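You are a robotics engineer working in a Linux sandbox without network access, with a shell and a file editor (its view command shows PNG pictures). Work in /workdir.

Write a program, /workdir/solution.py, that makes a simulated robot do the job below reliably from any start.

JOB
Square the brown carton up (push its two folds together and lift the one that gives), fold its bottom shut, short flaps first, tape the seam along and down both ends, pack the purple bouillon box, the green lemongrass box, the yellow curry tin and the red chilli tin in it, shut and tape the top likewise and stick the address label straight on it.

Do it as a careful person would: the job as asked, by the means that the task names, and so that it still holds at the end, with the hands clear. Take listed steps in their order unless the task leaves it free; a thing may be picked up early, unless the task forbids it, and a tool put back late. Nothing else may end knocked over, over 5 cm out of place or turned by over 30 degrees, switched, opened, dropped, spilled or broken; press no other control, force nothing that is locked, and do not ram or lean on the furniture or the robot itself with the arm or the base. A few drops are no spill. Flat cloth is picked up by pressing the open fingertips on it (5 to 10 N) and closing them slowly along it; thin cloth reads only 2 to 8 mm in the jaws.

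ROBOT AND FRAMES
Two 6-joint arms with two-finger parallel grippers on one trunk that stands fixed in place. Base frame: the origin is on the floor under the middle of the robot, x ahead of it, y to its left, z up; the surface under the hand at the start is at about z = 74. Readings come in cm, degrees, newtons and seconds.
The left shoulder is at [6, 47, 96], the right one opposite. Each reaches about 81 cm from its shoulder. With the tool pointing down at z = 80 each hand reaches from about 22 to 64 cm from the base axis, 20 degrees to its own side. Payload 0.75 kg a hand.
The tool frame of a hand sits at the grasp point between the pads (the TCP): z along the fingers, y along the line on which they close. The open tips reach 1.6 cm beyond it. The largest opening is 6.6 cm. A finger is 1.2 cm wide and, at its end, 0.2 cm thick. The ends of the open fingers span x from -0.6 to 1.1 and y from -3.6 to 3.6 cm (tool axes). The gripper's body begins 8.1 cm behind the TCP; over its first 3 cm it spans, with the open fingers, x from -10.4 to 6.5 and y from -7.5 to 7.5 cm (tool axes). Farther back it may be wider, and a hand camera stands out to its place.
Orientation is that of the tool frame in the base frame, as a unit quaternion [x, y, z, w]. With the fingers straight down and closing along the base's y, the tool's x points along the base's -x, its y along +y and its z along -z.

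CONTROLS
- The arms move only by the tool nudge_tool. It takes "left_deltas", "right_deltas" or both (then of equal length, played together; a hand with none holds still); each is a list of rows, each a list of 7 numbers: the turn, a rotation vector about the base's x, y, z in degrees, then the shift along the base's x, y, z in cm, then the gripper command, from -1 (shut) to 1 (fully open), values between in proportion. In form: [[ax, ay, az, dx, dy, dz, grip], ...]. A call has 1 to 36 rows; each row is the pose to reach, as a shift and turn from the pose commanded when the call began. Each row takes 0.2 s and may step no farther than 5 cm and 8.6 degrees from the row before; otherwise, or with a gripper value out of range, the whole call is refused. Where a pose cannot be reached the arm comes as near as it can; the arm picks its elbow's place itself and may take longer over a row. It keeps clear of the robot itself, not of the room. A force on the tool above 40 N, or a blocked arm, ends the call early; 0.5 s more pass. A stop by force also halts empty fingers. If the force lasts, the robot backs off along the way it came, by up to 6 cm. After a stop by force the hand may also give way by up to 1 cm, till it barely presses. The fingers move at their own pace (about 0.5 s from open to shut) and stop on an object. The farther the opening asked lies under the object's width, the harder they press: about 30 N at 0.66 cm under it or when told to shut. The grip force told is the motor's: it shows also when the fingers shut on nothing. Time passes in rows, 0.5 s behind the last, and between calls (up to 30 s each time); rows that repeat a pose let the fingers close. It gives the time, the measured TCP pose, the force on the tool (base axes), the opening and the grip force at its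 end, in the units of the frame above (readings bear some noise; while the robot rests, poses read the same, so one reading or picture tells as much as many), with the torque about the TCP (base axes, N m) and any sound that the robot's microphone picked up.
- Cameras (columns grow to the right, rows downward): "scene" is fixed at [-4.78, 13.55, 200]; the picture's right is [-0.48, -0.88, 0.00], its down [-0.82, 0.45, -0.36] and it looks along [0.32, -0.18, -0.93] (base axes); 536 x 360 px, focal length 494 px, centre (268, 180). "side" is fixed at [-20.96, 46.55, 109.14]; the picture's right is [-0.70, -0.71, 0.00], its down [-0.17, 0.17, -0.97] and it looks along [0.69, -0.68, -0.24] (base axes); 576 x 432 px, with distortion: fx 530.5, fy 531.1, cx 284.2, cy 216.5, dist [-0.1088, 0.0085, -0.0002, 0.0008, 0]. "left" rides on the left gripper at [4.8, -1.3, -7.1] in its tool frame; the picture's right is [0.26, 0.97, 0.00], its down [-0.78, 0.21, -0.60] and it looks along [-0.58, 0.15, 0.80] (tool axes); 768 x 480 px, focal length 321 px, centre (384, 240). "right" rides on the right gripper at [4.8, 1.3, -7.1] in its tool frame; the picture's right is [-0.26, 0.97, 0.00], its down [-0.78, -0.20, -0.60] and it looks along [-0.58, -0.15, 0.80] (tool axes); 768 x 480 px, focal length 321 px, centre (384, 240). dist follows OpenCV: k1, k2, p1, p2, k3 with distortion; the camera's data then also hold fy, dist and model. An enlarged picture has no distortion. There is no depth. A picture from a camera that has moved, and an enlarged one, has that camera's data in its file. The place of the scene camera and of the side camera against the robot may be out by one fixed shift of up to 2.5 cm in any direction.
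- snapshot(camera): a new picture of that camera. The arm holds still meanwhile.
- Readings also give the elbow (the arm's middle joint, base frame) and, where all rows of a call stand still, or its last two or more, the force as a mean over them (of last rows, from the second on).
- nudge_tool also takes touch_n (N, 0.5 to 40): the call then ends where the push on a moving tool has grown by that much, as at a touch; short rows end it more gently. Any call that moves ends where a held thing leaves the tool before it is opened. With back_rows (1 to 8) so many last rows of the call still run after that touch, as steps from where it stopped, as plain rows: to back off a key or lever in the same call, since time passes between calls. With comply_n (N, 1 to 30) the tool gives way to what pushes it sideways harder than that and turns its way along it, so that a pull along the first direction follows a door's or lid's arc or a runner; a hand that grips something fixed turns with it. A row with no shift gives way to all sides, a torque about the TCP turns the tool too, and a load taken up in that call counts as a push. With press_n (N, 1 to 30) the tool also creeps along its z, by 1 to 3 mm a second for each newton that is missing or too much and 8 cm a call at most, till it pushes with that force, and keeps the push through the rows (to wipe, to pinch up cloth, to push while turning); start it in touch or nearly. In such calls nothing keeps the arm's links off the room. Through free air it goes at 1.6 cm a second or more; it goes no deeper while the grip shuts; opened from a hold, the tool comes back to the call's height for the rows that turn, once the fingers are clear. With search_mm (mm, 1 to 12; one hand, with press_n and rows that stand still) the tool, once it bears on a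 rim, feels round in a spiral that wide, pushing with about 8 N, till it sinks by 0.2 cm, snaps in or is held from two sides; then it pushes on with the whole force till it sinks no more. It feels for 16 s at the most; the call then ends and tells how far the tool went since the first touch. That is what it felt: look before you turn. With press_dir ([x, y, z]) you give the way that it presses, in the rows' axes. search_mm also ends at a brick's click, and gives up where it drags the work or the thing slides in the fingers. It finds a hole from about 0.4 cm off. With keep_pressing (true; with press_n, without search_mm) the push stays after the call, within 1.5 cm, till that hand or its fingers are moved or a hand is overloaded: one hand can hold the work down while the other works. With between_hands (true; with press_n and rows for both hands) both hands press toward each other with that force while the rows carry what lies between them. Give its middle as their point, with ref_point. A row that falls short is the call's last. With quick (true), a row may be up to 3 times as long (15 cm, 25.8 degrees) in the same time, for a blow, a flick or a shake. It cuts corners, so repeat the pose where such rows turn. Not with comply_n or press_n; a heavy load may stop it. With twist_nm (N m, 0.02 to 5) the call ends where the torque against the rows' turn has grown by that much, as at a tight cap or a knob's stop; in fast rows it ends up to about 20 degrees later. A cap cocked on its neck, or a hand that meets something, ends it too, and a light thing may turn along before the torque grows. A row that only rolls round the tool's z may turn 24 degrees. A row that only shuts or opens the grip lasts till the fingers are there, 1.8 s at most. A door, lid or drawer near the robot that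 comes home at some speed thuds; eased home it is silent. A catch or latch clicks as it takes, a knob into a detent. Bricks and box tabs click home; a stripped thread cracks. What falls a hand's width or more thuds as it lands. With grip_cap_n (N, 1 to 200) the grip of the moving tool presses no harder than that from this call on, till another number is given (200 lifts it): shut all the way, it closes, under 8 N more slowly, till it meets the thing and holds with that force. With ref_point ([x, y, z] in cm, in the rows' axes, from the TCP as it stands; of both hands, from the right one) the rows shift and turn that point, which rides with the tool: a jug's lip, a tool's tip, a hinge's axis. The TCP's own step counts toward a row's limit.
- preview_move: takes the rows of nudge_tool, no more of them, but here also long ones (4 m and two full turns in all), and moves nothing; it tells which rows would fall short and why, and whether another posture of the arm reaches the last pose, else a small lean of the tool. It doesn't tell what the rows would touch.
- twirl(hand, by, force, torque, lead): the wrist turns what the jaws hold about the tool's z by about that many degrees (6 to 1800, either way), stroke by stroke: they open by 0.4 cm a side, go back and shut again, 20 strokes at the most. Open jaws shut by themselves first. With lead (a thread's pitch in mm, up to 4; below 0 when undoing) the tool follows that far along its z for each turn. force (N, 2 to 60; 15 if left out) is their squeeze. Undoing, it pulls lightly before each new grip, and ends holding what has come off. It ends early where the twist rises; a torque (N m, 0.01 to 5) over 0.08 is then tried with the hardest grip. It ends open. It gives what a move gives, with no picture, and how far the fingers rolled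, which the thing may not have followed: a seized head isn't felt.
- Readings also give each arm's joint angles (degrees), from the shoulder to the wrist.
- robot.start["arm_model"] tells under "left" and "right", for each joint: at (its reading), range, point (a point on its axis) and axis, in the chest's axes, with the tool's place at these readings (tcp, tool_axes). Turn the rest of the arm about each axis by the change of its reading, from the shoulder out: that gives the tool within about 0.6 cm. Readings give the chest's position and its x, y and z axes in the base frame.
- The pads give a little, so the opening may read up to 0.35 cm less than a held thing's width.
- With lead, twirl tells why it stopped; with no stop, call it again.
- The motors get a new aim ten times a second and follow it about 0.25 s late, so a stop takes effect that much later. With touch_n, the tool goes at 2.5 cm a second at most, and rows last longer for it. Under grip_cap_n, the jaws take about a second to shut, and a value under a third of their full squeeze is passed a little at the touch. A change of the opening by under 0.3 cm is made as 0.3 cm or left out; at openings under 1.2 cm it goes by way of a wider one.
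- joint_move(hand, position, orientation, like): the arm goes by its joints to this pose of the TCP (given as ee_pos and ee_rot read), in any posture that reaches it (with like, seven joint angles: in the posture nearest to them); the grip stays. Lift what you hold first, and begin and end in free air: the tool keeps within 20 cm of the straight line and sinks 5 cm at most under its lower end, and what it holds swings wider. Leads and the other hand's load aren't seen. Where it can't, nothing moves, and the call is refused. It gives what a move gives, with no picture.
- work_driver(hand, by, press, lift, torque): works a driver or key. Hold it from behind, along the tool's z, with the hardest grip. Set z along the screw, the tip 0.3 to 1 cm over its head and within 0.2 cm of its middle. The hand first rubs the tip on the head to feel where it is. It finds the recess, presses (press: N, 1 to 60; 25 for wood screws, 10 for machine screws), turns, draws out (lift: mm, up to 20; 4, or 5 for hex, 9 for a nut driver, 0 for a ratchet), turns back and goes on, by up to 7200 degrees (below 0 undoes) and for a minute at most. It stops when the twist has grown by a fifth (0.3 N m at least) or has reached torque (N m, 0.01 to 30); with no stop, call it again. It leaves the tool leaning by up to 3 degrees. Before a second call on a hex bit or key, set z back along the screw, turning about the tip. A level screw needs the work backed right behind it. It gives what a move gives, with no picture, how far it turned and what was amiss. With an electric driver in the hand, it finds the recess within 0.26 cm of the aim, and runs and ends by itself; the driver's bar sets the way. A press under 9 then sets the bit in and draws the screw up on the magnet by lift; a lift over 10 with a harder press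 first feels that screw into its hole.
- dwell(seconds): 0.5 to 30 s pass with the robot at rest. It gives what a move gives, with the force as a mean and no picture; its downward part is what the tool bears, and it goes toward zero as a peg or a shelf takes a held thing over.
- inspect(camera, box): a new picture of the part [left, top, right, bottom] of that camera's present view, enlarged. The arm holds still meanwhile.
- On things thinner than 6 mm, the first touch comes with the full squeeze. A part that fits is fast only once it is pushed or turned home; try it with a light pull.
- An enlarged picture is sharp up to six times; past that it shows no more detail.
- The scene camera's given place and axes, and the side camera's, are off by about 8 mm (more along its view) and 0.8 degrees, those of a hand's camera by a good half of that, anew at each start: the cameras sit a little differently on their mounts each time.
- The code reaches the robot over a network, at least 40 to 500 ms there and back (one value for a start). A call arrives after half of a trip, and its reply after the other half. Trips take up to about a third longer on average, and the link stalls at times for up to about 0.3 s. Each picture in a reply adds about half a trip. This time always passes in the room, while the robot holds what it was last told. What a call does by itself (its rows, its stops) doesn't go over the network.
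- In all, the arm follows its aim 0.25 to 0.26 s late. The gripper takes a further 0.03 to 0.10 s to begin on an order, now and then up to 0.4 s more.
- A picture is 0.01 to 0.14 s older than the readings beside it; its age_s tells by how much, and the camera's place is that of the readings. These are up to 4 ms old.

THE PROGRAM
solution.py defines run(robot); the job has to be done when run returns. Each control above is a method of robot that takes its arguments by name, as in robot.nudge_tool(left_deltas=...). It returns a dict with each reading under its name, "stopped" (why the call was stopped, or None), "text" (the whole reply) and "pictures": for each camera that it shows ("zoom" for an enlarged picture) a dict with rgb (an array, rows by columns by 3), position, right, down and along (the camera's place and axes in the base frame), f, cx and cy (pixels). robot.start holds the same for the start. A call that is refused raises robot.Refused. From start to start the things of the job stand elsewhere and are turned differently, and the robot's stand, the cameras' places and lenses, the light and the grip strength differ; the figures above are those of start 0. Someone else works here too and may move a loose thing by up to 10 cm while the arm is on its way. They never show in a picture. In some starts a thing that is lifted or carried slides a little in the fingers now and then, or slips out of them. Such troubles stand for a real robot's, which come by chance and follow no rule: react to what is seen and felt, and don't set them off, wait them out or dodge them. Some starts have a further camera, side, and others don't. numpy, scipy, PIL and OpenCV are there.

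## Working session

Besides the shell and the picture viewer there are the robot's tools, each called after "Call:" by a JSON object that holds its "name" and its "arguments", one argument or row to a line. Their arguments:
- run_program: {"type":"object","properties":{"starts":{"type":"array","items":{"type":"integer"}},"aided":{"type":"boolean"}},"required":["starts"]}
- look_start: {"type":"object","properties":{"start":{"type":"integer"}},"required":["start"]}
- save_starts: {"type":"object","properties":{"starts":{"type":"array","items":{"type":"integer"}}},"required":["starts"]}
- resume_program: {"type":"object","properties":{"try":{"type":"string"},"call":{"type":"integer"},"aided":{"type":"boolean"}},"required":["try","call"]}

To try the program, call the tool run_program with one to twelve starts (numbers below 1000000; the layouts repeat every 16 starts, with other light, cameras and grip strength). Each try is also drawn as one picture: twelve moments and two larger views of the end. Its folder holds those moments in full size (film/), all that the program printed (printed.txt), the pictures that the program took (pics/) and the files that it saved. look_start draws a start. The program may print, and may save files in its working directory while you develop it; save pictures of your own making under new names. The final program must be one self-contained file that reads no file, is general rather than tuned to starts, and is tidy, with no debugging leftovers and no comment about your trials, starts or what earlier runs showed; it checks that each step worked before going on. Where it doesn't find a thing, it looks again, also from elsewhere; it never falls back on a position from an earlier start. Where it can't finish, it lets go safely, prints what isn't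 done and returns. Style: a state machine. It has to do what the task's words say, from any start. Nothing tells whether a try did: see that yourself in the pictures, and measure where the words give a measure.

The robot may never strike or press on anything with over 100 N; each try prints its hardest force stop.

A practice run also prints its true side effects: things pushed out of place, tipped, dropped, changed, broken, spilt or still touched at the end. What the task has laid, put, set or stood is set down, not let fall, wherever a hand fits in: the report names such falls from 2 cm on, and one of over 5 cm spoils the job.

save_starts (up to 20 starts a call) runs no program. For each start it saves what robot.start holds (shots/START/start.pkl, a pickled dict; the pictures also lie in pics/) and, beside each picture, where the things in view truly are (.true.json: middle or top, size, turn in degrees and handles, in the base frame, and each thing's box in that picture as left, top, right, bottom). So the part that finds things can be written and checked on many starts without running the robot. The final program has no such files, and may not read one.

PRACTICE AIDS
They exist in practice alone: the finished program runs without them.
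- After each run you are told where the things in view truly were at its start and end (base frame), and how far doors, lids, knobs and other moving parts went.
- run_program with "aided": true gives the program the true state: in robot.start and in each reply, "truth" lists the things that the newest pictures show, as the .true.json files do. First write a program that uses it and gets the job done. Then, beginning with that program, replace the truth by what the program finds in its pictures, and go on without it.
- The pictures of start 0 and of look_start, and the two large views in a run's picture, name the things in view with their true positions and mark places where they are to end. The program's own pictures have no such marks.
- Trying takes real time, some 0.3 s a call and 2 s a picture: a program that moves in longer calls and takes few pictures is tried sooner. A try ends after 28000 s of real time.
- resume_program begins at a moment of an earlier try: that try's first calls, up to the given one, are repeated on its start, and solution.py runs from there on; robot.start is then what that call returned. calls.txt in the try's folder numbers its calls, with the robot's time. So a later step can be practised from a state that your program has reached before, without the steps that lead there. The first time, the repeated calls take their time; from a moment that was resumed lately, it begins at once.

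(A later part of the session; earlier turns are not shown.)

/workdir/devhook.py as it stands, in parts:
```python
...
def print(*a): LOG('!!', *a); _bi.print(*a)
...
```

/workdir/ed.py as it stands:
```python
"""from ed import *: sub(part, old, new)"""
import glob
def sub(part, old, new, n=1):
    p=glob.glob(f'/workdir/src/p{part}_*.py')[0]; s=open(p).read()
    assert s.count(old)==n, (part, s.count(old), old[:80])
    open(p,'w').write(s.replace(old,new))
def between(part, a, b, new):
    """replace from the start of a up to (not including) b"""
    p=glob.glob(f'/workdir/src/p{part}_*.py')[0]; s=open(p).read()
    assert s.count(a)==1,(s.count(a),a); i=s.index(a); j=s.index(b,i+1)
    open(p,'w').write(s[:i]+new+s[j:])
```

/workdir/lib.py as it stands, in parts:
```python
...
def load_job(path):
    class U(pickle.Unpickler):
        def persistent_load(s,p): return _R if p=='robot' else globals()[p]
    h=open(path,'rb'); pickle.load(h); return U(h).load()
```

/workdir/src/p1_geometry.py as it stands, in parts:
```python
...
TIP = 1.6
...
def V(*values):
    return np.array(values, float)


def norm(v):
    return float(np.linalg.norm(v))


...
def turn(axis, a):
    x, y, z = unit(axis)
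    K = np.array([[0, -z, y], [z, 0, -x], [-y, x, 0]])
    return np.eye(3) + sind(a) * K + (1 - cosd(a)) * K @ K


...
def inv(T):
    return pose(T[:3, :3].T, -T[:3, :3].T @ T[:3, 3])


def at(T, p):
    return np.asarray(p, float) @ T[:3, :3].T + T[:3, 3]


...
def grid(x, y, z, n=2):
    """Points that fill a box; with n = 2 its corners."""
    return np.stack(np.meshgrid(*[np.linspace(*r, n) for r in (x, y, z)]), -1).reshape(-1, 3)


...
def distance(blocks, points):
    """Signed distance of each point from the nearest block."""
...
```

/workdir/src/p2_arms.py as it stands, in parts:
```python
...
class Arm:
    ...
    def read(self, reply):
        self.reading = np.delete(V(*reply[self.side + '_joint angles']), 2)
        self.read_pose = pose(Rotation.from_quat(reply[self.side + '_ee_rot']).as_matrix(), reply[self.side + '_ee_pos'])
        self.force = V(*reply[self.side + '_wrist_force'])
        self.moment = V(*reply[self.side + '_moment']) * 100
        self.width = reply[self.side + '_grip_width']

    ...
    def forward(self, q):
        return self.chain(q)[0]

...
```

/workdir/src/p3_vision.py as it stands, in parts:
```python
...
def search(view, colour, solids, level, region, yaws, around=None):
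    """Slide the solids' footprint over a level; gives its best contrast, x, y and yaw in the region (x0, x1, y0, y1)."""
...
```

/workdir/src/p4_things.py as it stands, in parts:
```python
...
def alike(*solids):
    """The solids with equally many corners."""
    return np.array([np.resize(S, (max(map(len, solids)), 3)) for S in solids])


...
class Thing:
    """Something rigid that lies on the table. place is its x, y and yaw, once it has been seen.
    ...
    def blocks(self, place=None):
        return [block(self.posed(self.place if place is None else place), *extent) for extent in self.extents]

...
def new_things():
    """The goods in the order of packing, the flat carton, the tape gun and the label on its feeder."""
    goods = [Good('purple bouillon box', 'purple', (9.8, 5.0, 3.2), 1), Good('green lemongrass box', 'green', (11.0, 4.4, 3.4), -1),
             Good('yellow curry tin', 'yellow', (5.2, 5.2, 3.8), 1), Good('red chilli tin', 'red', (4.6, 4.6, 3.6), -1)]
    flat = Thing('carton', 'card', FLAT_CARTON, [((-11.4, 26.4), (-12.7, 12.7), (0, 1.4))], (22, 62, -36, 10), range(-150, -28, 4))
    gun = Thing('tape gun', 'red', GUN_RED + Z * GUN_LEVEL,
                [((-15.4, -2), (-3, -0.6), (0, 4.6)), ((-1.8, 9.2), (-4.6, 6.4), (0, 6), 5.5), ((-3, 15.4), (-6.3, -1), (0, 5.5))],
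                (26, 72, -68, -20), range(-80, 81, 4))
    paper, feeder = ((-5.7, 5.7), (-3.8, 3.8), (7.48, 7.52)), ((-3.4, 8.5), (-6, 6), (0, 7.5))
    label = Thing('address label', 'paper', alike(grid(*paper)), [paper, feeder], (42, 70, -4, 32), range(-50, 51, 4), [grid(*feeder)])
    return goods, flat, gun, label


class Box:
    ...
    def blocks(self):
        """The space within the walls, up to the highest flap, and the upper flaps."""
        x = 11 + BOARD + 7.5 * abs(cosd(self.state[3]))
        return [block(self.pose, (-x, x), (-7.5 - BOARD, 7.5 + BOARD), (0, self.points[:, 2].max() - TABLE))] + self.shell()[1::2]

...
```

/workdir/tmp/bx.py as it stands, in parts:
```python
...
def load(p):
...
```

View /workdir/tmp/m.png

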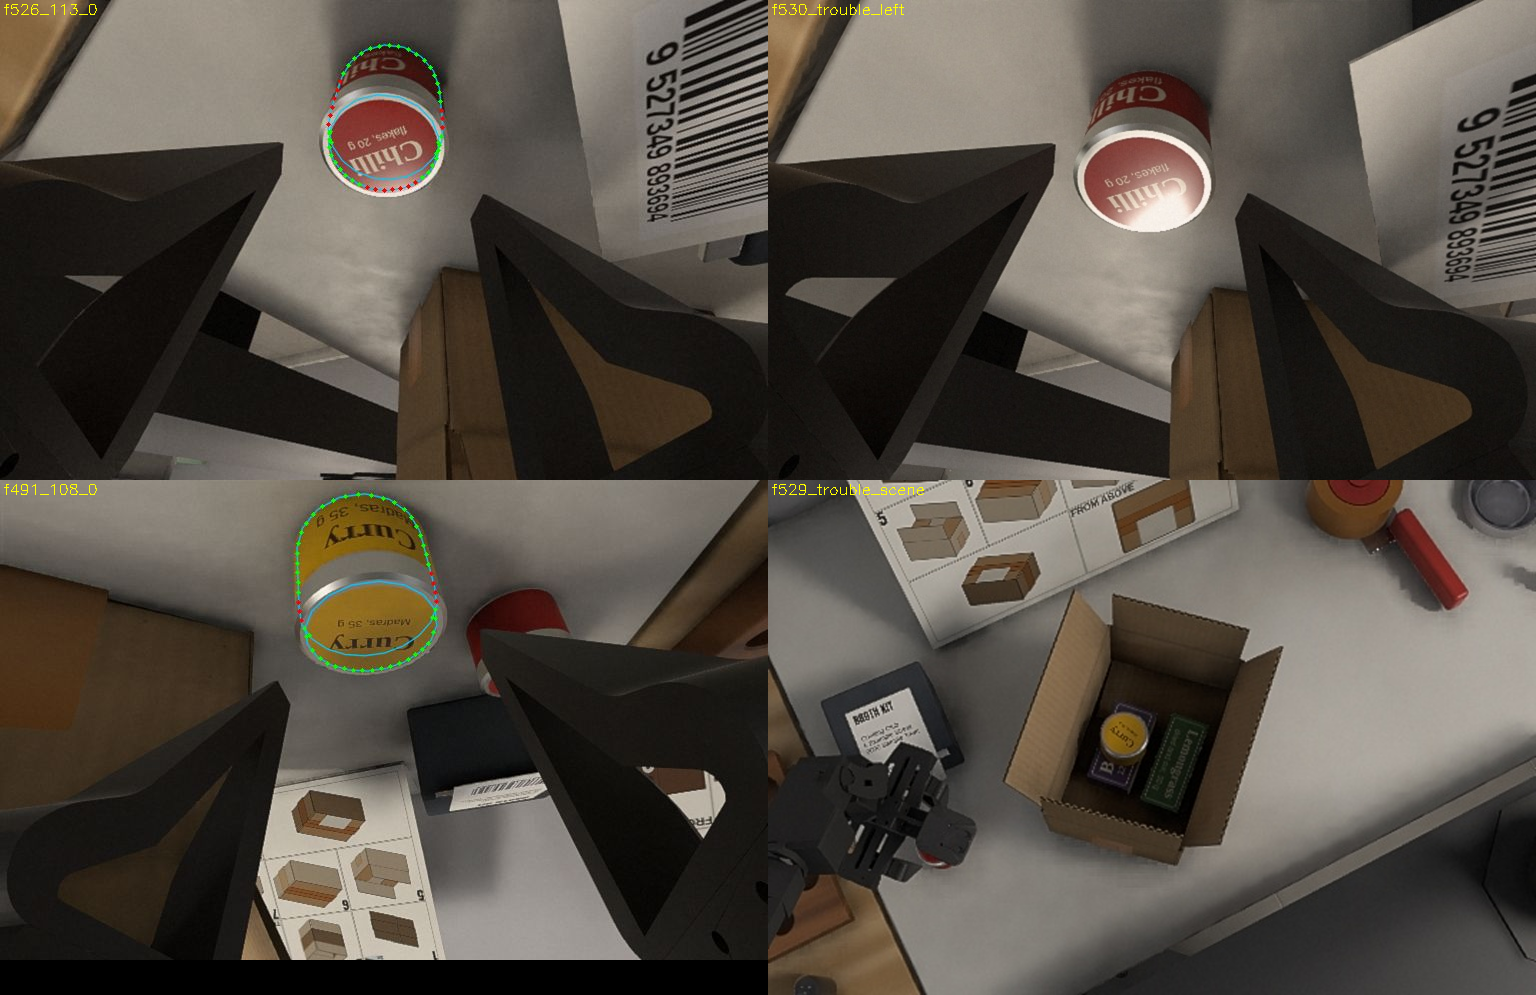

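```bash
cd /workdir && cat lib.py | head -40; ls runs/100_start44/job_*pack* ; python3 - <<'EOF'
from lib import *
job=load_job(sorted(__import__('glob').glob('runs/100_start44/job_7[12]*_pack.pkl'))[0])
job=job[-1] if isinstance(job,tuple) else job
print(job.label.place, job.goods[3].place)
import re
calls=open('runs/100_start44/calls.txt').read().split('\n'); print(calls[526:530])
arm=job.left
q=V(37,41,75,16,68,-109); T=arm.forward(q); print(T.round(2)); 
T[:3,3]+=V(42.8,12.4,77.9)-at(T,(0,0,TIP))
P=at(T,arm.shapes[6]); L=at(inv(job.label.pose),P)
for b,n in zip(job.label.blocks(),('paper','feeder')):
    d=distance([b],P); i=np.argsort(d)[:4]; print(n,d[i].round(2),L[i].round(1),arm.shapes[6][i].round(1))
print(at(inv(job.label.pose),V(42.4,12.3,74)))
EOF
grep -i "label\|feeder" runs/100_start44/printed.txt | head; ls runs/100_start44/pics/*true* 2>/dev/null | head -2
```

```text
"""exec the parts into one namespace: from lib import *"""
import glob,os,sys,pickle,json,time
for _f in sorted(glob.glob('/workdir/src/p*.py')): exec(compile(open(_f).read(),_f,'exec'),globals())
np.set_printoptions(precision=2,suppress=True,linewidth=170)
def load_pic(path):
    p=json.load(open(path.replace('.png','.json'))); p={k:(np.array(v,float) if isinstance(v,list) else v) for k,v in p.items()}
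    p['rgb']=cv2.imread(path)[...,::-1].copy(); return p
def drawn(view,solids,colour=None):
    im=np.ascontiguousarray(view.rgb[...,::-1]); S=view.local(np.array(solids))
    for uv,W in view.outlines(S).values(): cv2.polylines(im,[np.round(uv*8).astype(np.int32)],True,(255,200,0),1,cv2.LINE_AA,3)
    r=colour and view.rim(S)
    if r:
        st=np.maximum(r[4],.9); f,g,h=find_edges(view.tint(colour),view.hidden(colour),r[2],r[3]*st[:,None],5); hit=g&(np.abs(f*st/r[4])<2.5)
        for p,a,b in zip(r[2],hit,h):
            if a or not b: cv2.circle(im,tuple(np.round(p).astype(int).tolist()),2,(0,255,0) if a else (0,0,255),-1)
    return im
class _R:
    start={}; Refused=KeyError
def load_job(path):
    class U(pickle.Unpickler):
        def persistent_load(s,p): return _R if p=='robot' else globals()[p]
    h=open(path,'rb'); pickle.load(h); return U(h).load()
runs/100_start44/job_533.0_pack.pkl
runs/100_start44/job_573.9_pack.pkl
runs/100_start44/job_602.8_pack.pkl
runs/100_start44/job_643.5_pack.pkl
runs/100_start44/job_670.4_pack.pkl
runs/100_start44/job_719.3_pack.pkl
runs/100_start44/job_739.5_pack.pkl
runs/100_start44/job_758.0_pack.pkl
runs/100_start44/job_775.5_pack.pkl
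runs/100_start44/job_791.9_pack.pkl
runs/100_start44/job_811.7_pack.pkl
[53.47 11.03 -3.52] [42.44 12.27  0.  ]
['527 731.4 s nudge_tool', '528 732.8 s nudge_tool', '529 732.9 s inspect', '530 732.9 s snapshot']
[[ 0.73  0.65 -0.2  42.93]
 [ 0.63 -0.76 -0.17 12.77]
 [-0.26  0.   -0.97 82.25]
 [ 0.    0.    0.    1.  ]]
paper [0.2  0.59 1.15 1.65] [[-5.1 -0.6  7.7]
 [-6.3  0.6  7.7]
 [-6.1 -0.8  6.4]
 [-6.9  0.1  6.4]] [[ 2.   4.9 -2.9]
 [ 2.   3.2 -2.9]
 [ 1.5  4.3 -1.4]
 [ 1.5  3.1 -1.4]]
feeder [1.72 1.94 2.71 2.73] [[-5.1 -0.6  7.7]
 [-3.8 -0.3  9.4]
 [-6.1 -0.8  6.4]
 [-5.4  1.3  9.4]] [[ 2.   4.9 -2.9]
 [ 2.7  5.6 -4.8]
 [ 1.5  4.3 -1.4]
 [ 2.7  3.3 -4.8]]
[-11.13   0.59   0.  ]
Not done: pack the goods, fold its top, tape its top, stick the label on.
```

```bash
cd /workdir && python3 - <<'EOF'
from ed import *
sub(4,"""    label = Thing('address label', 'paper', alike(grid(*paper)), [paper, feeder], (42, 70, -4, 32), range(-50, 51, 4), [grid(*feeder)])
""","""    overhang = (-6, 0), (-4.1, 4.1), (5.4, 7.8)
    label = Thing('address label', 'paper', alike(grid(*paper)), [overhang, feeder], (42, 70, -4, 32), range(-50, 51, 4), [grid(*feeder)])
""")
EOF
grep -n '^!!\|^==\|STOP' runs/100_start47/log.txt | cut -c1-170 | tail -24
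```

```text
333:== turn_over at call 240 t 405 cpu 16
352:== open_top at call 254 t 434 cpu 17
401:== pack at call 289 t 488 cpu 18
445:== pack at call 322 t 533 cpu 21
476:== pack at call 347 t 568 cpu 25
516:== pack at call 376 t 607 cpu 27
543:== pack at call 398 t 636 cpu 28
584:== pack at call 429 t 678 cpu 31
610:== pack at call 451 t 706 cpu 33
646:== short_flaps at call 478 t 744 cpu 36
676:501 779s short_flaps:1546 nudge R25 tip[48.4 -22.4 79 ] lag[-0.2 0.7 0.3] a1 F[-4 -1 1] w2.35 STOP stopped in row 24 (right hand): the held thing left the tool; the c
683:506 786s short_flaps:1546 nudge L28 tip[33.2 -9 88.9] lag[1.4 2.3 -9.5] a16 F[2 -6 4] w6.53 STOP stopped in row 12 (left hand): the force on the tool passed its limit
689:!! short_flaps: stopped in row 12 (left hand): the force on the tool passed its limit at 40 N (the readings are from after the stop); the commanded pose is now the me
696:== short_flaps at call 515 t 798 cpu 39
708:!! short_flaps: the carton does not look as it should
711:== short_flaps at call 522 t 802 cpu 40
723:!! short_flaps: the carton does not look as it should
726:== short_flaps at call 529 t 807 cpu 41
738:!! short_flaps: the carton does not look as it should
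741:== short_flaps at call 536 t 812 cpu 42
753:!! short_flaps: the carton does not look as it should
756:== short_flaps at call 543 t 816 cpu 43
768:!! short_flaps: the carton does not look as it should
773:!! Not done: fold its top, tape its top, stick the label on.
```

```bash
cd /workdir && grep -n '^!!\|^==\|STOP' runs/100_start46/log.txt | cut -c1-170 | tail -24
```

```text
405:== turn_over at call 296 t 544 cpu 18
424:== open_top at call 310 t 575 cpu 19
473:== pack at call 345 t 635 cpu 20
499:!! pack: the purple bouillon box is not where it was
504:== pack at call 365 t 663 cpu 27
536:== pack at call 389 t 704 cpu 35
565:!! pack: a finger has landed on the purple bouillon box
571:== pack at call 413 t 733 cpu 36
614:== pack at call 444 t 779 cpu 38
645:== pack at call 469 t 817 cpu 41
691:== pack at call 504 t 874 cpu 46
715:524 904s set_down:1164<pack:1865 joint L0 tip[41.2 17.3 86 ] q[37 26 89 8 64 2] STOP stopped (left hand): the held thing left the tool; the commanded pose is now the 
721:!! pack: stopped (left hand): the held thing left the tool; the commanded pose is now the measured one
722:!! while letting go: lost the yellow curry tin
726:== pack at call 530 t 911 cpu 49
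753:!! pack: did not find the yellow curry tin
756:== pack at call 551 t 937 cpu 50
784:!! pack: did not find the yellow curry tin
787:== pack at call 572 t 962 cpu 51
821:!! pack: the yellow curry tin is not where it was
826:== pack at call 599 t 998 cpu 53
854:!! pack: did not find the yellow curry tin
857:== pack at call 620 t 1023 cpu 54
891:!! pack the yellow curry tin is not where it was
```

```bash
cd /workdir && sed -n '640,697p' runs/100_start47/log.txt | cut -c1-200; ls runs/100_start47/f47* runs/100_start47/f49* runs/100_start47/f50*
```

```text
475 738s release:1159<pack:1888 nudge R2 tip[37.6 -16.6 79.4] lag[0.1 0.1 -0 ] a0 F[-0 -0 0] w5.64
476 740s pack:1889 nudge R10 tip[40.5 -13.8 94.7] lag[-0 0.1 -0.1] a0 F[-1 -0 -4] w5.64
477 742s peek:1022<pack:1890 joint R0 tip[49.1 -22.6 107 ] q[28 17 63 4 86 -93]
478 744s peek:1022<pack:1890 joint R0 tip[42.7 -14.9 97.4] q[55 33 63 -32 95 -93]
479 744s peek:1023<pack:1890 snaps right
    fit 479_102 red share 0.87 n 41 x[37.4 -16.5 0. ] sd 0.07 | tin [37.1, -16.2, 79.9] -128.0 t0
== short_flaps at call 478 t 744 cpu 36
480 744s see_box:1064<short_flaps:1513 inspe scene
    fit 480_103 card share 0.95 n 198 x[40.4 -15.8 -52.3 92.4 -26.5 14.6 -24.9 -0. 90. 90. 90. 90. ] sd 0.10
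      truth front[45.6 -10.3 79.2] yaw -52.0 tilt 90 mid[39.8 -15.2 79.2] b-27 f-26 l0 r0 sq88
481 746s pinch_flap:1485<short_flaps:1514 nudge R1 tip[42.6 -14.8 97.3] lag[0 -0.1 0 ] a0 F[3 5 1] w5.03
482 748s pinch_flap:1486<short_flaps:1514 joint R0 tip[38.7 -20.9 103.3] q[53 -9 113 -39 50 -50]
483 749s pinch_flap:1486<short_flaps:1514 joint R0 tip[32.6 -25.9 93.2] q[51 -12 131 -31 44 -53]
484 749s see_box:1064<short_flaps:1514 inspe scene
485 749s see_box:1064<short_flaps:1514 snaps right
    fit 485_104 card share 0.81 n 455 x[40.3 -15.7 -52.3 91.5 -26.3 19.4 -25.5 0.4 90. 90. 90. 90. ] sd 0.03
      truth front[45.6 -10.3 79.2] yaw -52.0 tilt 90 mid[39.8 -15.2 79.2] b-27 f-26 l0 r0 sq88
486 752s pinch_flap:1488<short_flaps:1514 nudge R5 tip[34.2 -24.5 89 ] lag[0.2 0.1 0 ] a0 F[-2 -1 2] w5.03
487 753s pinch_flap:1489<short_flaps:1514 nudge R2 tip[34.3 -24.4 89.1] lag[0 0.1 -0 ] a1 F[-3 -1 5] w0.24
488 755s centre_box:1501<short_flaps:1514 nudge R7 tip[35.3 -24.1 89.1] lag[-0.2 0.3 -0.1] a2 F[-6 -4 3] w0.24
489 757s centre_box:1503<short_flaps:1514 nudge R2 tip[35.4 -24.1 89.1] lag[-0.3 0.3 -0.1] a2 F[0 0 1] w3.04
490 758s centre_box:1504<short_flaps:1514 nudge R4 tip[33 -25.9 95.6] lag[-0.1 0.1 -0.6] a1 F[2 2 -3] w3.04
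491 758s see_box:1064<short_flaps:1514 inspe scene
492 758s see_box:1064<short_flaps:1514 snaps right
    fit 492_105 card share 0.84 n 451 x[40.5 -15. -48. 91.9 -25.6 21.2 -25.5 0.9 89.9 90. 90. 90. ] sd 0.03
      truth front[45.4 -9.1 79.2] yaw -48.0 tilt 90 mid[40. -14.5 79.2] b-26 f-26 l0 r0 sq88
493 761s short_flaps:1524 nudge L1 tip[33.5 69.6 105.4] lag[0.3 0.1 -0 ] a0 F[3 1 0] w6.56 R1 tip[33 -25.9 95.7] lag[-0.1 0.1 -0.6] a1 F[2 1 -3] w6.60
494 763s short_flaps:1534 joint R0 tip[50.4 -24.1 92.6] q[20 38 58 18 93 -25]
495 768s short_flaps:1534 joint L0 tip[33.2 19.4 98.8] q[47 -15 125 -4 34 40]
496 770s short_flaps:1534 joint L0 tip[29.7 -0.6 83 ] q[69 27 103 -35 22 142]
497 770s see_box:1064<short_flaps:1535 inspe scene
498 770s see_box:1064<short_flaps:1535 snaps left
499 770s see_box:1064<short_flaps:1535 snaps right
    fit 499_106 card share 0.78 n 372 x[40.3 -15. -48.3 92.4 -23.7 20.5 -26.8 1.1 89.9 90. 90. 90. ] sd 0.05
      truth front[45.4 -9.1 79.2] yaw -48.0 tilt 90 b-26 f-26 l0 r0 sq88
500 773s short_flaps:1536 nudge L6 tip[31.7 -3.3 80.7] lag[0.1 -0.2 0.2] a0 F[-3 6 2] w6.56 R6 tip[51.7 -25.6 90.3] lag[-0.5 0.9 -1.7] a1 F[4 -3 26] w6.60
501 779s short_flaps:1546 nudge R25 tip[48.4 -22.4 79 ] lag[-0.2 0.7 0.3] a1 F[-4 -1 1] w2.35 STOP stopped in row 24 (right hand): the held thing left the tool; the commanded pose is now the measured 
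502 781s short_flaps:1546 nudge R5 tip[48.3 -21.9 79.8] lag[-0.1 0.2 -0.5] a1 F[9 3 -2] w2.35
503 781s see_box:1064<short_flaps:1542 inspe scene
504 781s see_box:1064<short_flaps:1542 snaps left
    fit 504_107 card share 0.24 n 75 x[41.7 -14.1 -52. 91.7 -22.2 90. -33.6 -1.3 89.9 90. 90. 90. ] sd 0.20
      truth front[49.6 -8.4 85.4] yaw -67.0 tilt 87 mid[42.8 -11.9 85.5] f-26 r32 sq88
505 783s short_flaps:1543 nudge L5 tip[30.5 -2.4 88.1] lag[0 0.2 -0.7] a1 F[1 -1 -5] w6.56
506 786s short_flaps:1546 nudge L28 tip[33.2 -9 88.9] lag[1.4 2.3 -9.5] a16 F[2 -6 4] w6.53 STOP stopped in row 12 (left hand): the force on the tool passed its limit at 40 N (the readings are from af
    short_flaps:1546 play:324 play:423
507 786s inspe scene
508 786s snaps left
509 786s snaps right
      truth front[ 52.4 -14.   85.7] yaw -64.0 tilt 89 mid[ 45.6 -17.6  85.6] b-26 f-26 r47 sq88
!! short_flaps: stopped in row 12 (left hand): the force on the tool passed its limit at 40 N (the readings are from after the stop); the commanded pose is now the measured one
510 788s clear:1244<let_go:1252 nudge R2 tip[53.1 -30.9 80.2] lag[-2.1 4.2 -0.3] a5 F[-6 -0 -0] w4.86
511 790s clear:1244<let_go:1252 nudge L2 tip[33.1 -9.1 89.2] lag[0 0.1 -0.4] a0 F[3 -3 -2] w6.56
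512 792s clear:1247<let_go:1252 nudge L8 tip[32 -8.1 100 ] lag[-0.2 0.4 -1.7] a2 F[1 -1 -5] w6.56
513 794s park:1014<let_go:1252 joint R0 tip[32.8 -69.8 105 ] q[-41 -24 120 1 50 -1]
514 795s park:1014<let_go:1252 joint L0 tip[49.8 9.8 106.4] q[46 17 74 -19 53 104]
515 798s park:1014<let_go:1252 joint L0 tip[33.7 69.8 105.4] q[-39 -24 120 -0 48 -3]
== short_flaps at call 515 t 798 cpu 39
516 798s see_box:1064<short_flaps:1513 inspe scene
runs/100_start47/f471_101_0.jpg
runs/100_start47/f471_101_1.jpg
runs/100_start47/f479_102_0.jpg
runs/100_start47/f492_105_0.jpg
runs/100_start47/f492_105_1.jpg
runs/100_start47/f499_106_0.jpg
runs/100_start47/f499_106_1.jpg
runs/100_start47/f499_106_2.jpg
runs/100_start47/f504_107_0.jpg
runs/100_start47/f504_107_1.jpg
runs/100_start47/f507_trouble_scene.jpg
runs/100_start47/f508_trouble_left.jpg
runs/100_start47/f509_trouble_right.jpg
```

```bash
cd /workdir && python3 - <<'EOF'
import re,glob,collections,numpy as np
D=collections.defaultdict(list)
for f in glob.glob('runs/100_*/log.txt'):
    for l in open(f):
        m=re.match(r'(\d+) \d+s (\S+) nudge',l)
        if not m: continue
        for s,lag in re.findall(r' ([LR])\d+ tip\[[^\]]*\] lag\[([^\]]*)\]',l):
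            D[m.group(2).split('<')[0]+s].append((np.linalg.norm([float(x) for x in lag.split()]),f[14:16],m.group(1)))
for k,v in sorted(D.items(),key=lambda kv:int(re.search(r':(\d+)',kv[0]).group(1))):
    a=np.array([x[0] for x in v]); w=max(v)
    if a.max()>1.15: print(k,len(a),'med %.1f max %.1f'%(np.median(a),a.max()),w[1:],end=' | ')
EOF
echo; for f in runs/100_*/log.txt runs/093_*/log.txt; do grep -A4 "^== short_flaps" $f | grep -o "x\[.*\]\|b-\?[0-9]* f.*" | head -4 | cut -c1-50| tr '\n' ' '; echo; done
```

```text
take:1139L 26 med 0.3 max 1.2 ('44', '528') | take:1142L 20 med 0.3 max 1.7 ('47', '444') | take:1143L 20 med 0.3 max 1.9 ('47', '445') | take:1150L 20 med 0.3 max 1.2 ('41', '91') | release:1159L 19 med 0.2 max 1.3 ('46', '95') | release:1159R 17 med 0.3 max 1.9 ('44', '450') | set_down:1166L 19 med 0.2 max 1.3 ('47', '448') | clear:1244R 50 med 0.2 max 4.7 ('47', '510') | clear:1244L 50 med 0.2 max 5.1 ('42', '771') | clear:1247L 17 med 0.3 max 4.3 ('42', '345') | clear:1247R 7 med 0.2 max 1.6 ('41', '486') | make_room:1389R 5 med 0.9 max 1.5 ('47', '87') | stand_up:1410L 7 med 2.9 max 3.4 ('41', '114') | stand_up:1421L 7 med 0.4 max 1.7 ('47', '115') | stand_up:1430R 7 med 0.4 max 1.2 ('44', '170') | stand_up:1431R 7 med 0.4 max 1.2 ('44', '171') | square:1458L 21 med 2.9 max 3.3 ('47', '133') | square:1463R 7 med 0.5 max 1.3 ('46', '162') | short_flaps:1536R 14 med 0.2 max 2.0 ('47', '500') | short_flaps:1546L 14 med 1.1 max 9.9 ('47', '506') | short_flaps:1549L 14 med 2.9 max 3.5 ('42', '704') | short_flaps:1550L 14 med 2.9 max 3.0 ('42', '705') | short_flaps:1551L 16 med 2.8 max 3.1 ('42', '706') | short_flaps:1555L 13 med 1.0 max 1.6 ('42', '809') | short_flaps:1558L 13 med 0.4 max 1.7 ('42', '846') | long_flaps:1584L 9 med 0.2 max 1.6 ('33',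 '222') | long_flaps:1596R 9 med 0.9 max 5.7 ('42', '765') | long_flaps:1601L 8 med 1.4 max 1.8 ('40', '174') | long_flaps:1604L 8 med 3.6 max 3.7 ('46', '237') | fetch_gun:1649R 36 med 0.9 max 1.6 ('42', '364') | hang_gun:1658R 61 med 0.9 max 1.7 ('42', '377') | hang_gun:1664R 14 med 1.4 max 5.9 ('42', '334') | hang_gun:1665R 13 med 1.4 max 2.0 ('42', '373') | roll:1690R 189 med 1.1 max 2.6 ('42', '381') | tape:1716L 16 med 2.8 max 2.9 ('44', '281') | lay_gun:1742R 36 med 0.5 max 1.5 ('42', '339') | lay_gun:1743R 18 med 0.2 max 3.6 ('40', '325') | lay_gun:1745R 17 med 0.2 max 1.6 ('42', '341') | lay_gun:1746R 17 med 0.2 max 1.8 ('42', '342') | hold_shut:1782L 15 med 3.2 max 3.3 ('42', '240') | turn_over:1815L 30 med 1.2 max 2.1 ('44', '325') | turn_over:1815R 30 med 1.4 max 3.0 ('47', '250') | open_top:1832L 5 med 2.2 max 2.5 ('47', '283') | pack:1885R 17 med 0.3 max 1.8 ('44', '449') | 
x[39. -15.8 -44.9 87.5 0.1 0.1 -6.1 1.8 1.6 -3.7 0 
x[39.8 -15.1 -44.5 88.6 0.4 -0. -7.9 3.3 4.4 1.1 0 
x[39.8 -15. -45.3 89.4 -3.7 -2. -3.8 3.1 -1.5 0.2  x[43.1 -15.2 -45.2 92. -24.3 -0.4 -25. 0.5 90. 89. b-24 f-26 l0 r-1 sq88 
x[39.7 -15.9 -46.5 89.5 -2.5 0.8 -6.9 2.6 1.6 1.7  x[42.4 -12.6 -43.3 92.5 -29.5 0.5 -22.9 -0.1 89.8  b-26 f-26 l-1 r-0 sq87 x[39.7 -15. -45.6 92.6 -25.3 94.4 -25.8 63.1 89.6  
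x[38.9 -14.9 -45.4 88.8 -0.2 1.6 -5.9 -0.8 2.4 -1. 

x[39.6 -16.1 -41.4 86.3 0.7 1.3 -8.1 0.5 3.2 -0.1  
x[39.1 -14.7 -44.4 89.1 0.7 9.6 -8. 1. 0.5 3. 2.4  x[40.4 -15.8 -52.3 92.4 -26.5 14.6 -24.9 -0. 90. 9 b-27 f-26 l0 r0 sq88 x[40.3 -15. -48.3 92.4 -23.7 90. -26.8 1.1 89.9 90 
x[39.4 -15.5 -46.1 88.2 -0.1 1.9 -7.8 2. 1.4 -1. 0 x[41.3 -13.6 -44.9 92.5 -25.2 -0.7 -25.3 0.4 90. 9 b-26 f-26 l-0 r-2 sq87 
x[39.1 -15.6 -45.3 89.5 -0.2 0.3 -7.9 0.4 2.6 0.1  
x[40.1 -16.1 -45.3 87.8 -1.7 -1. -5.1 1.4 -0.3 0.  
x[39.2 -16.2 -45. 90. -0.4 0.5 -6.7 0.3 1.8 0. 0.3 x[40.7 -14.9 -49.5 92.6 -26.8 -0.1 -25.5 -2.2 90.  b-27 f-26 l0 r-0 sq87 
x[39.7 -15.1 -46. 89.4 -1.4 2. -6.9 1.8 3.3 -0.5 1 x[40.1 -13.4 -49.4 92.7 -26.7 2. -23.3 -5.7 90. 90 b-26 f-25 l-2 r0 sq87 
x[39.7 -17.2 -46.5 85.8 0.6 1.7 -0.9 -3.2 1.9 0.5  x[40.7 -15. -47.9 87.3 -3.8 90.4 -3.5 -1.3 8.6 0.4 x[41. -15.6 -47.9 87.2 -3.6 89.9 -3.3 0.4 3.7 0.4  x[39.8 -14.2 -45.8 92.7 -24.7 2. -25.3 2.3 90. 90. 
```

```bash
cd /workdir && grep -h "pack:188[45]" runs/100_*/log.txt | grep -v "<pack" | grep -h "1885" | cut -c1-110; grep -n "^44[0-9] \|^45[0-4] " -A2 runs/100_start44/log.txt | grep -v "^--" | cut -d- -f2- | cut -c1-170 | sed -n '8,40p'
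```

```text
390 615s pack:1885 nudge R9 tip[43.1 -12.8 75.7] lag[-0.1 0 -0.1] a0 F[2 -0 4] w4.92
424 659s pack:1885 nudge R9 tip[40.1 -18.3 76.9] lag[0 0.1 -0.4] a0 F[-2 -1 10] w4.25
480 733s pack:1885 nudge R9 tip[43.3 -12.7 79.9] lag[-0 0.2 -0.3] a1 F[-1 -1 5] w5.08
534 796s pack:1885 nudge R9 tip[40.4 -17.4 81.1] lag[-0.1 -0 -0.9] a1 F[-3 -2 14] w4.45
497 848s pack:1885 nudge R9 tip[42.2 -11.3 76.5] lag[0.1 -0.1 -0 ] a0 F[1 0 2] w4.91
549 919s pack:1885 nudge R9 tip[38.2 -16.1 76.7] lag[0.2 -0.1 -0.6] a0 F[-1 1 13] w4.21
606 998s pack:1885 nudge R10 tip[42.9 -10.9 80.1] lag[0.1 -0.6 -0.9] a1 F[-2 -2 7] w5.03
659 1071s pack:1885 nudge R9 tip[39.5 -14.7 80.1] lag[0 0 0.1] a0 F[2 1 2] w4.45
391 567s pack:1885 nudge R9 tip[40.8 -11 75.8] lag[-0 0.1 -0.1] a0 F[1 1 3] w4.93
449 636s pack:1885 nudge R9 tip[38.2 -16 77.5] lag[-0.3 -0.3 -1.7] a1 F[-10 -10 29] w4.23
511 712s pack:1885 nudge R9 tip[42.7 -11.9 79.8] lag[-0.2 0.1 -0.6] a1 F[-2 -2 4] w5.10
440 771s pack:1885 nudge R9 tip[42.8 -12.3 76.5] lag[0.2 -0.1 -0 ] a0 F[1 0 4] w4.92
500 866s pack:1885 nudge R9 tip[38.1 -16.5 76.8] lag[0.1 0.2 0.2] a1 F[2 0 2] w4.28
318 525s pack:1885 nudge R9 tip[42 -12.6 76.1] lag[0.2 0.2 0.1] a1 F[-0 -0 3] w4.91
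372 598s pack:1885 nudge R9 tip[38.2 -16.6 77.4] lag[-0.1 0 -1.4] a0 F[-7 -9 24] w4.22
425 670s pack:1885 nudge R9 tip[42.3 -12.2 79.9] lag[0.1 0 -0.2] a0 F[1 1 6] w5.07
474 736s pack:1885 nudge R10 tip[37.6 -16.5 79.4] lag[0.1 0.1 -0.1] a0 F[3 2 4] w4.44
      truth front[44.8 -8.6 79.2] yaw -46.0 tilt 90 mid[39.5 -14.1 79.2] b-24 f-26 l0 r0 sq87
14.1 94.6] lag[-0.1 -0.2 -0.2] a1 F[-6 -7 -2] w4.29
14.6 94.6] lag[0.1 0.1 -0.4] a0 F[5 5 -2] w4.29
14.5 83.1] lag[0.1 0.2 0.2] a0 F[-2 -2 1] w4.29
16 77.5] lag[-0.3 -0.3 -1.7] a1 F[-10 -10 29] w4.23
16.1 77.7] lag[-0.2 -0.2 -1.9] a1 F[-1 -2 4] w5.28
14.1 94.7] lag[-0.1 -0.2 -0.6] a1 F[0 1 -5] w5.37
30.3 105.5] q[12 12 76 18 74 74]
13.2 97.7] q[29 19 86 39 72 81]
613:454 644s peek:1023<pack:1890 snaps right
    fit 454_100 green share 1.00 n 38 x[37.8 -16.3 131.7] sd 0.07 | box [37.6, -16.0, 76.4] 132.0 t0
== pack at call 453 t 644 cpu 38
```

```bash
cd /workdir && python3 - <<'EOF'
from lib import *
names=['purple bouillon box','green lemongrass box','yellow curry tin','red chilli tin']
for run in ('41','42','44','46','47'):
    for f in sorted(glob.glob(f'runs/100_start{run}/box_*.pkl')):
        d=pickle.load(open(f,'rb'))
        if not d['upright'] or 'pack' not in d['where'] and 'short_flaps:1513' not in d['where']: continue
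        t=d['truth']
        if 'brown carton' not in t: continue
        c=t['brown carton']; yaw=c['yaw']; R=turn(Z,yaw); mid=V(*c['centre'])-R[:,1]*7.67+R[:,0]*0
        s=f"{run} {f[-7:-4]} {d['where'][-4:]} mid{mid[:2].round(1)} {yaw:.0f} err{(R.T@(V(*d['state'][:2],0)-mid))[:2].round(1)}"
        for n in names:
            if n in t:
                p=R.T@(V(*t[n]['centre'])-mid)
                if abs(p[0])<11 and abs(p[1])<8: s+=f" {n[0]}({p[0]:.1f},{p[1]:.1f},{t[n]['centre'][2]:.1f})"
        print(s)
EOF
```

```text
41 315 1859 mid[ 40.6 -14.7] -46 err[0.5 0. ]
41 341 1859 mid[ 40.6 -14.7] -46 err[0.5 0. ]
41 364 1859 mid[ 40.6 -14.7] -46 err[0.5 0. ]
41 386 1879 mid[ 40.6 -14.7] -46 err[0.5 0.1] p(0.6,0.0,95.1)
41 397 1859 mid[ 40.6 -14.7] -46 err[0.5 0. ] p(0.4,3.0,76.3)
41 420 1879 mid[ 40.6 -14.7] -46 err[0.5 0.1] p(0.4,3.0,76.3) g(0.6,-0.1,95.0)
41 430 1859 mid[ 40.9 -14.3] -46 err[0.6 0. ] p(0.4,3.1,76.3) g(0.6,-3.5,76.4)
41 454 1859 mid[ 40.9 -14.3] -46 err[0.5 0. ] p(0.4,3.1,76.3) g(0.6,-3.5,76.4)
41 476 1879 mid[ 40.9 -14.3] -46 err[0.6 0.1] p(0.4,3.1,76.3) g(0.6,-3.5,76.4) y(0.7,-0.1,95.0)
41 489 1859 mid[ 42.6 -14.8] -45 err[0.6 0.1] p(0.4,2.8,76.3) g(0.4,-3.9,76.4) y(0.7,2.3,79.8)
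41 491 1859 mid[ 42.6 -14.8] -45 err[0.6 0.1] p(0.4,2.8,76.3) g(0.4,-3.9,76.4) y(0.7,2.3,79.8)
41 511 1859 mid[ 42.6 -14.8] -45 err[0.6 0.1] p(0.4,2.8,76.3) g(0.4,-3.9,76.4) y(0.7,2.3,79.8)
41 530 1879 mid[ 42.6 -14.8] -45 err[0.6 0.2] p(0.4,2.8,76.3) g(0.4,-3.9,76.4) y(0.7,2.3,79.8) r(-0.2,0.1,94.8)
41 540 1513 mid[ 42.6 -14.8] -45 err[0.6 0. ] p(0.4,2.8,76.3) g(0.4,-3.8,76.4) y(0.8,3.0,79.8) r(-0.0,-3.8,79.9)
42 468 1859 mid[ 40.5 -13.8] -46 err[ 0.1 -0.3]
42 493 1879 mid[ 40.5 -13.8] -46 err[ 0.1 -0.3] p(0.2,0.2,94.8)
42 504 1859 mid[ 40.5 -13.8] -46 err[ 0.1 -0.3] p(0.0,3.5,76.3)
42 524 1859 mid[ 40.5 -13.8] -46 err[ 0.1 -0.3] p(0.0,3.5,76.3)
42 545 1879 mid[ 40.5 -13.8] -46 err[ 0.1 -0.3] p(0.0,3.5,76.3) g(0.3,0.4,95.1)
42 556 1859 mid[ 40.6 -13.3] -47 err[ 0.3 -0.6] p(0.2,4.1,76.3) g(0.5,-3.3,76.4)
42 579 1859 mid[ 40.6 -13.3] -47 err[ 0.3 -0.6] p(0.2,4.1,76.3) g(0.5,-3.3,76.4)
42 602 1879 mid[ 40.6 -13.3] -47 err[ 0.3 -0.6] p(0.2,4.1,76.3) g(0.5,-3.3,76.4) y(-0.1,0.1,95.0)
42 613 1859 mid[ 42.5 -12.2] -43 err[ 0.2 -0.3] p(0.1,3.6,76.3) g(0.3,-3.8,76.4) y(-0.7,2.0,79.8)
42 633 1859 mid[ 42.5 -12.2] -43 err[ 0.2 -0.3] p(0.1,3.6,76.3) g(0.3,-3.8,76.4) y(-0.7,2.0,79.8)
42 655 1879 mid[ 42.5 -12.2] -43 err[ 0.1 -0.3] p(0.1,3.6,76.3) g(0.3,-3.8,76.4) y(-0.7,2.0,79.8) r(0.2,-0.1,94.6)
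42 665 1513 mid[ 42.5 -12.2] -43 err[ 0.2 -0.3] p(0.1,3.6,76.3) g(0.2,-3.7,76.4) y(-1.7,5.0,79.8) r(-0.2,-3.4,79.9)
42 725 1513 mid[ 40.  -14.3] -46 err[ 0.3 -0.7] p(0.2,3.6,76.3) g(0.3,-3.8,76.4) y(-1.6,4.9,79.8) r(-0.0,-3.4,79.9)
42 775 1513 mid[ 38.3 -18.2] -44 err[-0.9  3.3] p(0.3,5.0,76.3) g(0.7,-4.7,76.4) y(-2.4,3.1,79.8) r(2.5,0.2,76.6)
42 776 1513 mid[ 38.3 -18.2] -44 err[ 0.2 -0.3] p(0.3,5.0,76.3) g(0.7,-4.7,76.4) y(-2.4,3.1,79.8) r(2.5,0.2,76.6)
42 824 1513 mid[ 40.6 -14.7] -47 err[ 0.3 -0.4] p(0.3,4.9,76.3) g(0.8,-4.8,76.4) y(-2.3,3.0,79.8) r(2.5,0.1,76.6)
42 860 1513 mid[ 40.8 -15.1] -46 err[ 0.2 -0.4] p(0.3,4.9,76.3) g(0.6,-4.8,76.4) y(-2.4,3.0,79.8) r(2.4,0.1,76.6)
44 364 1859 mid[ 39.3 -13.9] -46 err[ 0.7 -0. ]
44 387 1879 mid[ 39.3 -13.9] -46 err[0.7 0.3] p(0.3,-0.2,94.9)
44 398 1859 mid[ 39.3 -13.9] -46 err[0.7 0. ] p(0.4,2.8,76.3)
44 420 1859 mid[ 39.3 -13.9] -46 err[ 0.7 -0. ] p(0.4,2.8,76.3)
44 445 1879 mid[ 39.3 -13.9] -46 err[0.7 0.2] p(0.4,2.8,76.3) g(0.1,-0.2,95.2)
44 456 1859 mid[ 39.9 -13.4] -46 err[ 0.7 -0. ] p(0.4,2.9,76.3) g(0.3,-3.4,76.4)
44 478 1859 mid[ 39.9 -13.4] -46 err[ 0.7 -0. ] p(0.4,2.9,76.3) g(0.3,-3.4,76.4)
44 507 1879 mid[ 39.9 -13.4] -46 err[0.7 0.2] p(0.4,2.9,76.3) g(0.3,-3.4,76.4) y(0.5,-0.5,94.6)
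44 518 1859 mid[ 40.4 -12.8] -46 err[ 0.8 -0. ] p(0.4,2.6,76.3) g(0.3,-3.9,76.4) y(0.5,2.3,79.8)
44 536 1859 mid[ 40.4 -12.8] -46 err[ 0.8 -0. ] p(0.4,2.6,76.3) g(0.3,-3.9,76.4) y(0.5,2.3,79.8)
44 556 1859 mid[ 40.4 -12.8] -46 err[ 0.8 -0. ] p(0.4,2.6,76.3) g(0.3,-3.9,76.4) y(0.5,2.3,79.8)
44 575 1859 mid[ 40.4 -12.8] -46 err[ 0.8 -0. ] p(0.4,2.6,76.3) g(0.3,-3.9,76.4) y(0.5,2.3,79.8)
44 593 1859 mid[ 40.4 -12.8] -46 err[ 0.8 -0. ] p(0.4,2.6,76.3) g(0.3,-3.9,76.4) y(0.5,2.3,79.8)
44 613 1859 mid[ 40.4 -12.8] -46 err[ 0.8 -0. ] p(0.4,2.6,76.3) g(0.3,-3.9,76.4) y(0.5,2.3,79.8)
46 347 1859 mid[ 39.6 -14.8] -50 err[0.4 0.4]
46 366 1859 mid[ 39.6 -14.8] -50 err[0.4 0.4]
46 390 1859 mid[ 39.6 -14.8] -50 err[0.4 0.4]
46 414 1859 mid[ 39.6 -14.8] -50 err[0.4 0.4]
46 436 1879 mid[ 39.6 -14.8] -50 err[0.3 0.8] p(1.3,-0.3,94.3)
46 447 1859 mid[ 39.6 -14.8] -50 err[0.4 0.5] p(0.9,3.4,76.3)
46 470 1859 mid[ 39.6 -14.8] -50 err[0.4 0.5] p(0.9,3.4,76.3)
46 496 1879 mid[ 39.6 -14.8] -50 err[0.3 0.5] p(0.9,3.4,76.3) g(0.2,-0.8,94.4)
46 507 1859 mid[ 39.8 -14.6] -50 err[0.4 0.5] p(0.7,4.5,76.3) g(-0.2,-3.4,76.4)
46 531 1859 mid[ 39.8 -14.6] -50 err[0.4 0.5] p(0.7,4.5,76.3) g(-0.2,-3.4,76.4)
46 552 1859 mid[ 39.8 -14.6] -50 err[0.4 0.5] p(0.7,4.5,76.3) g(-0.2,-3.4,76.4)
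46 573 1859 mid[ 39.8 -14.6] -50 err[0.4 0.5] p(0.7,4.5,76.3) g(-0.2,-3.4,76.4)
46 600 1859 mid[ 39.8 -14.6] -50 err[0.4 0.5] p(0.7,4.5,76.3) g(-0.2,-3.4,76.4)
46 621 1859 mid[ 39.8 -14.6] -50 err[0.4 0.5] p(0.7,4.5,76.3) g(-0.2,-3.4,76.4)
47 291 1859 mid[ 39.5 -13.9] -45 err[1.  0.2]
47 314 1879 mid[ 39.5 -13.9] -45 err[1. 0.] p(0.2,-0.0,94.7)
47 325 1859 mid[ 39.4 -13.9] -46 err[1.  0.1] p(0.2,2.5,76.3)
47 348 1859 mid[ 39.4 -13.9] -46 err[1.  0.2] p(0.2,2.5,76.3)
47 368 1879 mid[ 39.4 -13.9] -46 err[1. 0.] p(0.2,2.5,76.3) g(0.1,0.0,94.9)
47 379 1859 mid[ 40.  -13.4] -45 err[1.  0.1] p(0.1,2.5,76.3) g(0.0,-3.9,76.4)
47 399 1859 mid[ 40.  -13.4] -45 err[1.  0.1] p(0.1,2.5,76.3) g(0.0,-3.9,76.4)
47 421 1879 mid[ 40.  -13.4] -45 err[ 1.  -0.3] p(0.1,2.5,76.3) g(0.0,-3.9,76.4) y(0.0,-0.1,94.7)
47 432 1859 mid[ 40.  -13.4] -45 err[1.  0.1] p(0.1,2.5,76.3) g(0.0,-3.9,76.4) y(0.1,2.4,79.8)
47 452 1859 mid[ 40.  -13.4] -45 err[1.  0.1] p(0.1,2.5,76.3) g(0.0,-3.9,76.4) y(0.1,2.4,79.8)
47 471 1879 mid[ 40.  -13.4] -45 err[1. 0.] p(0.1,2.5,76.3) g(0.0,-3.9,76.4) y(0.1,2.4,79.8) r(-0.1,0.0,94.8)
47 480 1513 mid[ 39.6 -15. ] -52 err[1.1 0.2] p(0.1,2.6,76.3) g(-0.0,-3.9,76.4) y(-0.9,4.3,79.8) r(-0.6,-2.7,79.9)
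47 516 1513 mid[ 56.5 -37.5] -90 err[-22.5 -16.2] p(5.9,2.9,76.3) g(5.8,-3.7,76.4) y(8.6,4.4,79.8) r(9.3,-4.2,79.9)
47 517 1513 mid[ 56.5 -37.5] -90 err[-22.5 -16.2] p(5.9,2.9,76.3) g(5.8,-3.7,76.4) y(8.6,4.4,79.8) r(9.3,-4.2,79.9)
47 523 1513 mid[ 56.5 -37.5] -90 err[-22.5 -16.2] p(5.9,2.9,76.3) g(5.8,-3.7,76.4) y(8.6,4.4,79.8) r(9.3,-4.2,79.9)
47 524 1513 mid[ 56.5 -37.5] -90 err[-22.5 -16.2] p(5.9,2.9,76.3) g(5.8,-3.7,76.4) y(8.6,4.4,79.8) r(9.3,-4.2,79.9)
47 530 1513 mid[ 56.5 -37.5] -90 err[-22.5 -16.2] p(5.9,2.9,76.3) g(5.8,-3.7,76.4) y(8.6,4.4,79.8) r(9.3,-4.2,79.9)
47 531 1513 mid[ 56.5 -37.5] -90 err[-22.5 -16.2] p(5.9,2.9,76.3) g(5.8,-3.7,76.4) y(8.6,4.4,79.8) r(9.3,-4.2,79.9)
47 537 1513 mid[ 56.5 -37.5] -90 err[-22.5 -16.2] p(5.9,2.9,76.3) g(5.8,-3.7,76.4) y(8.6,4.4,79.8) r(9.3,-4.2,79.9)
47 538 1513 mid[ 56.5 -37.5] -90 err[-22.5 -16.2] p(5.9,2.9,76.3) g(5.8,-3.7,76.4) y(8.6,4.4,79.8) r(9.3,-4.2,79.9)
47 544 1513 mid[ 56.5 -37.5] -90 err[-22.5 -16.2] p(5.9,2.9,76.3) g(5.8,-3.7,76.4) y(8.6,4.4,79.8) r(9.3,-4.2,79.9)
47 545 1513 mid[ 56.5 -37.5] -90 err[-22.5 -16.2] p(5.9,2.9,76.3) g(5.8,-3.7,76.4) y(8.6,4.4,79.8) r(9.3,-4.2,79.9)
```

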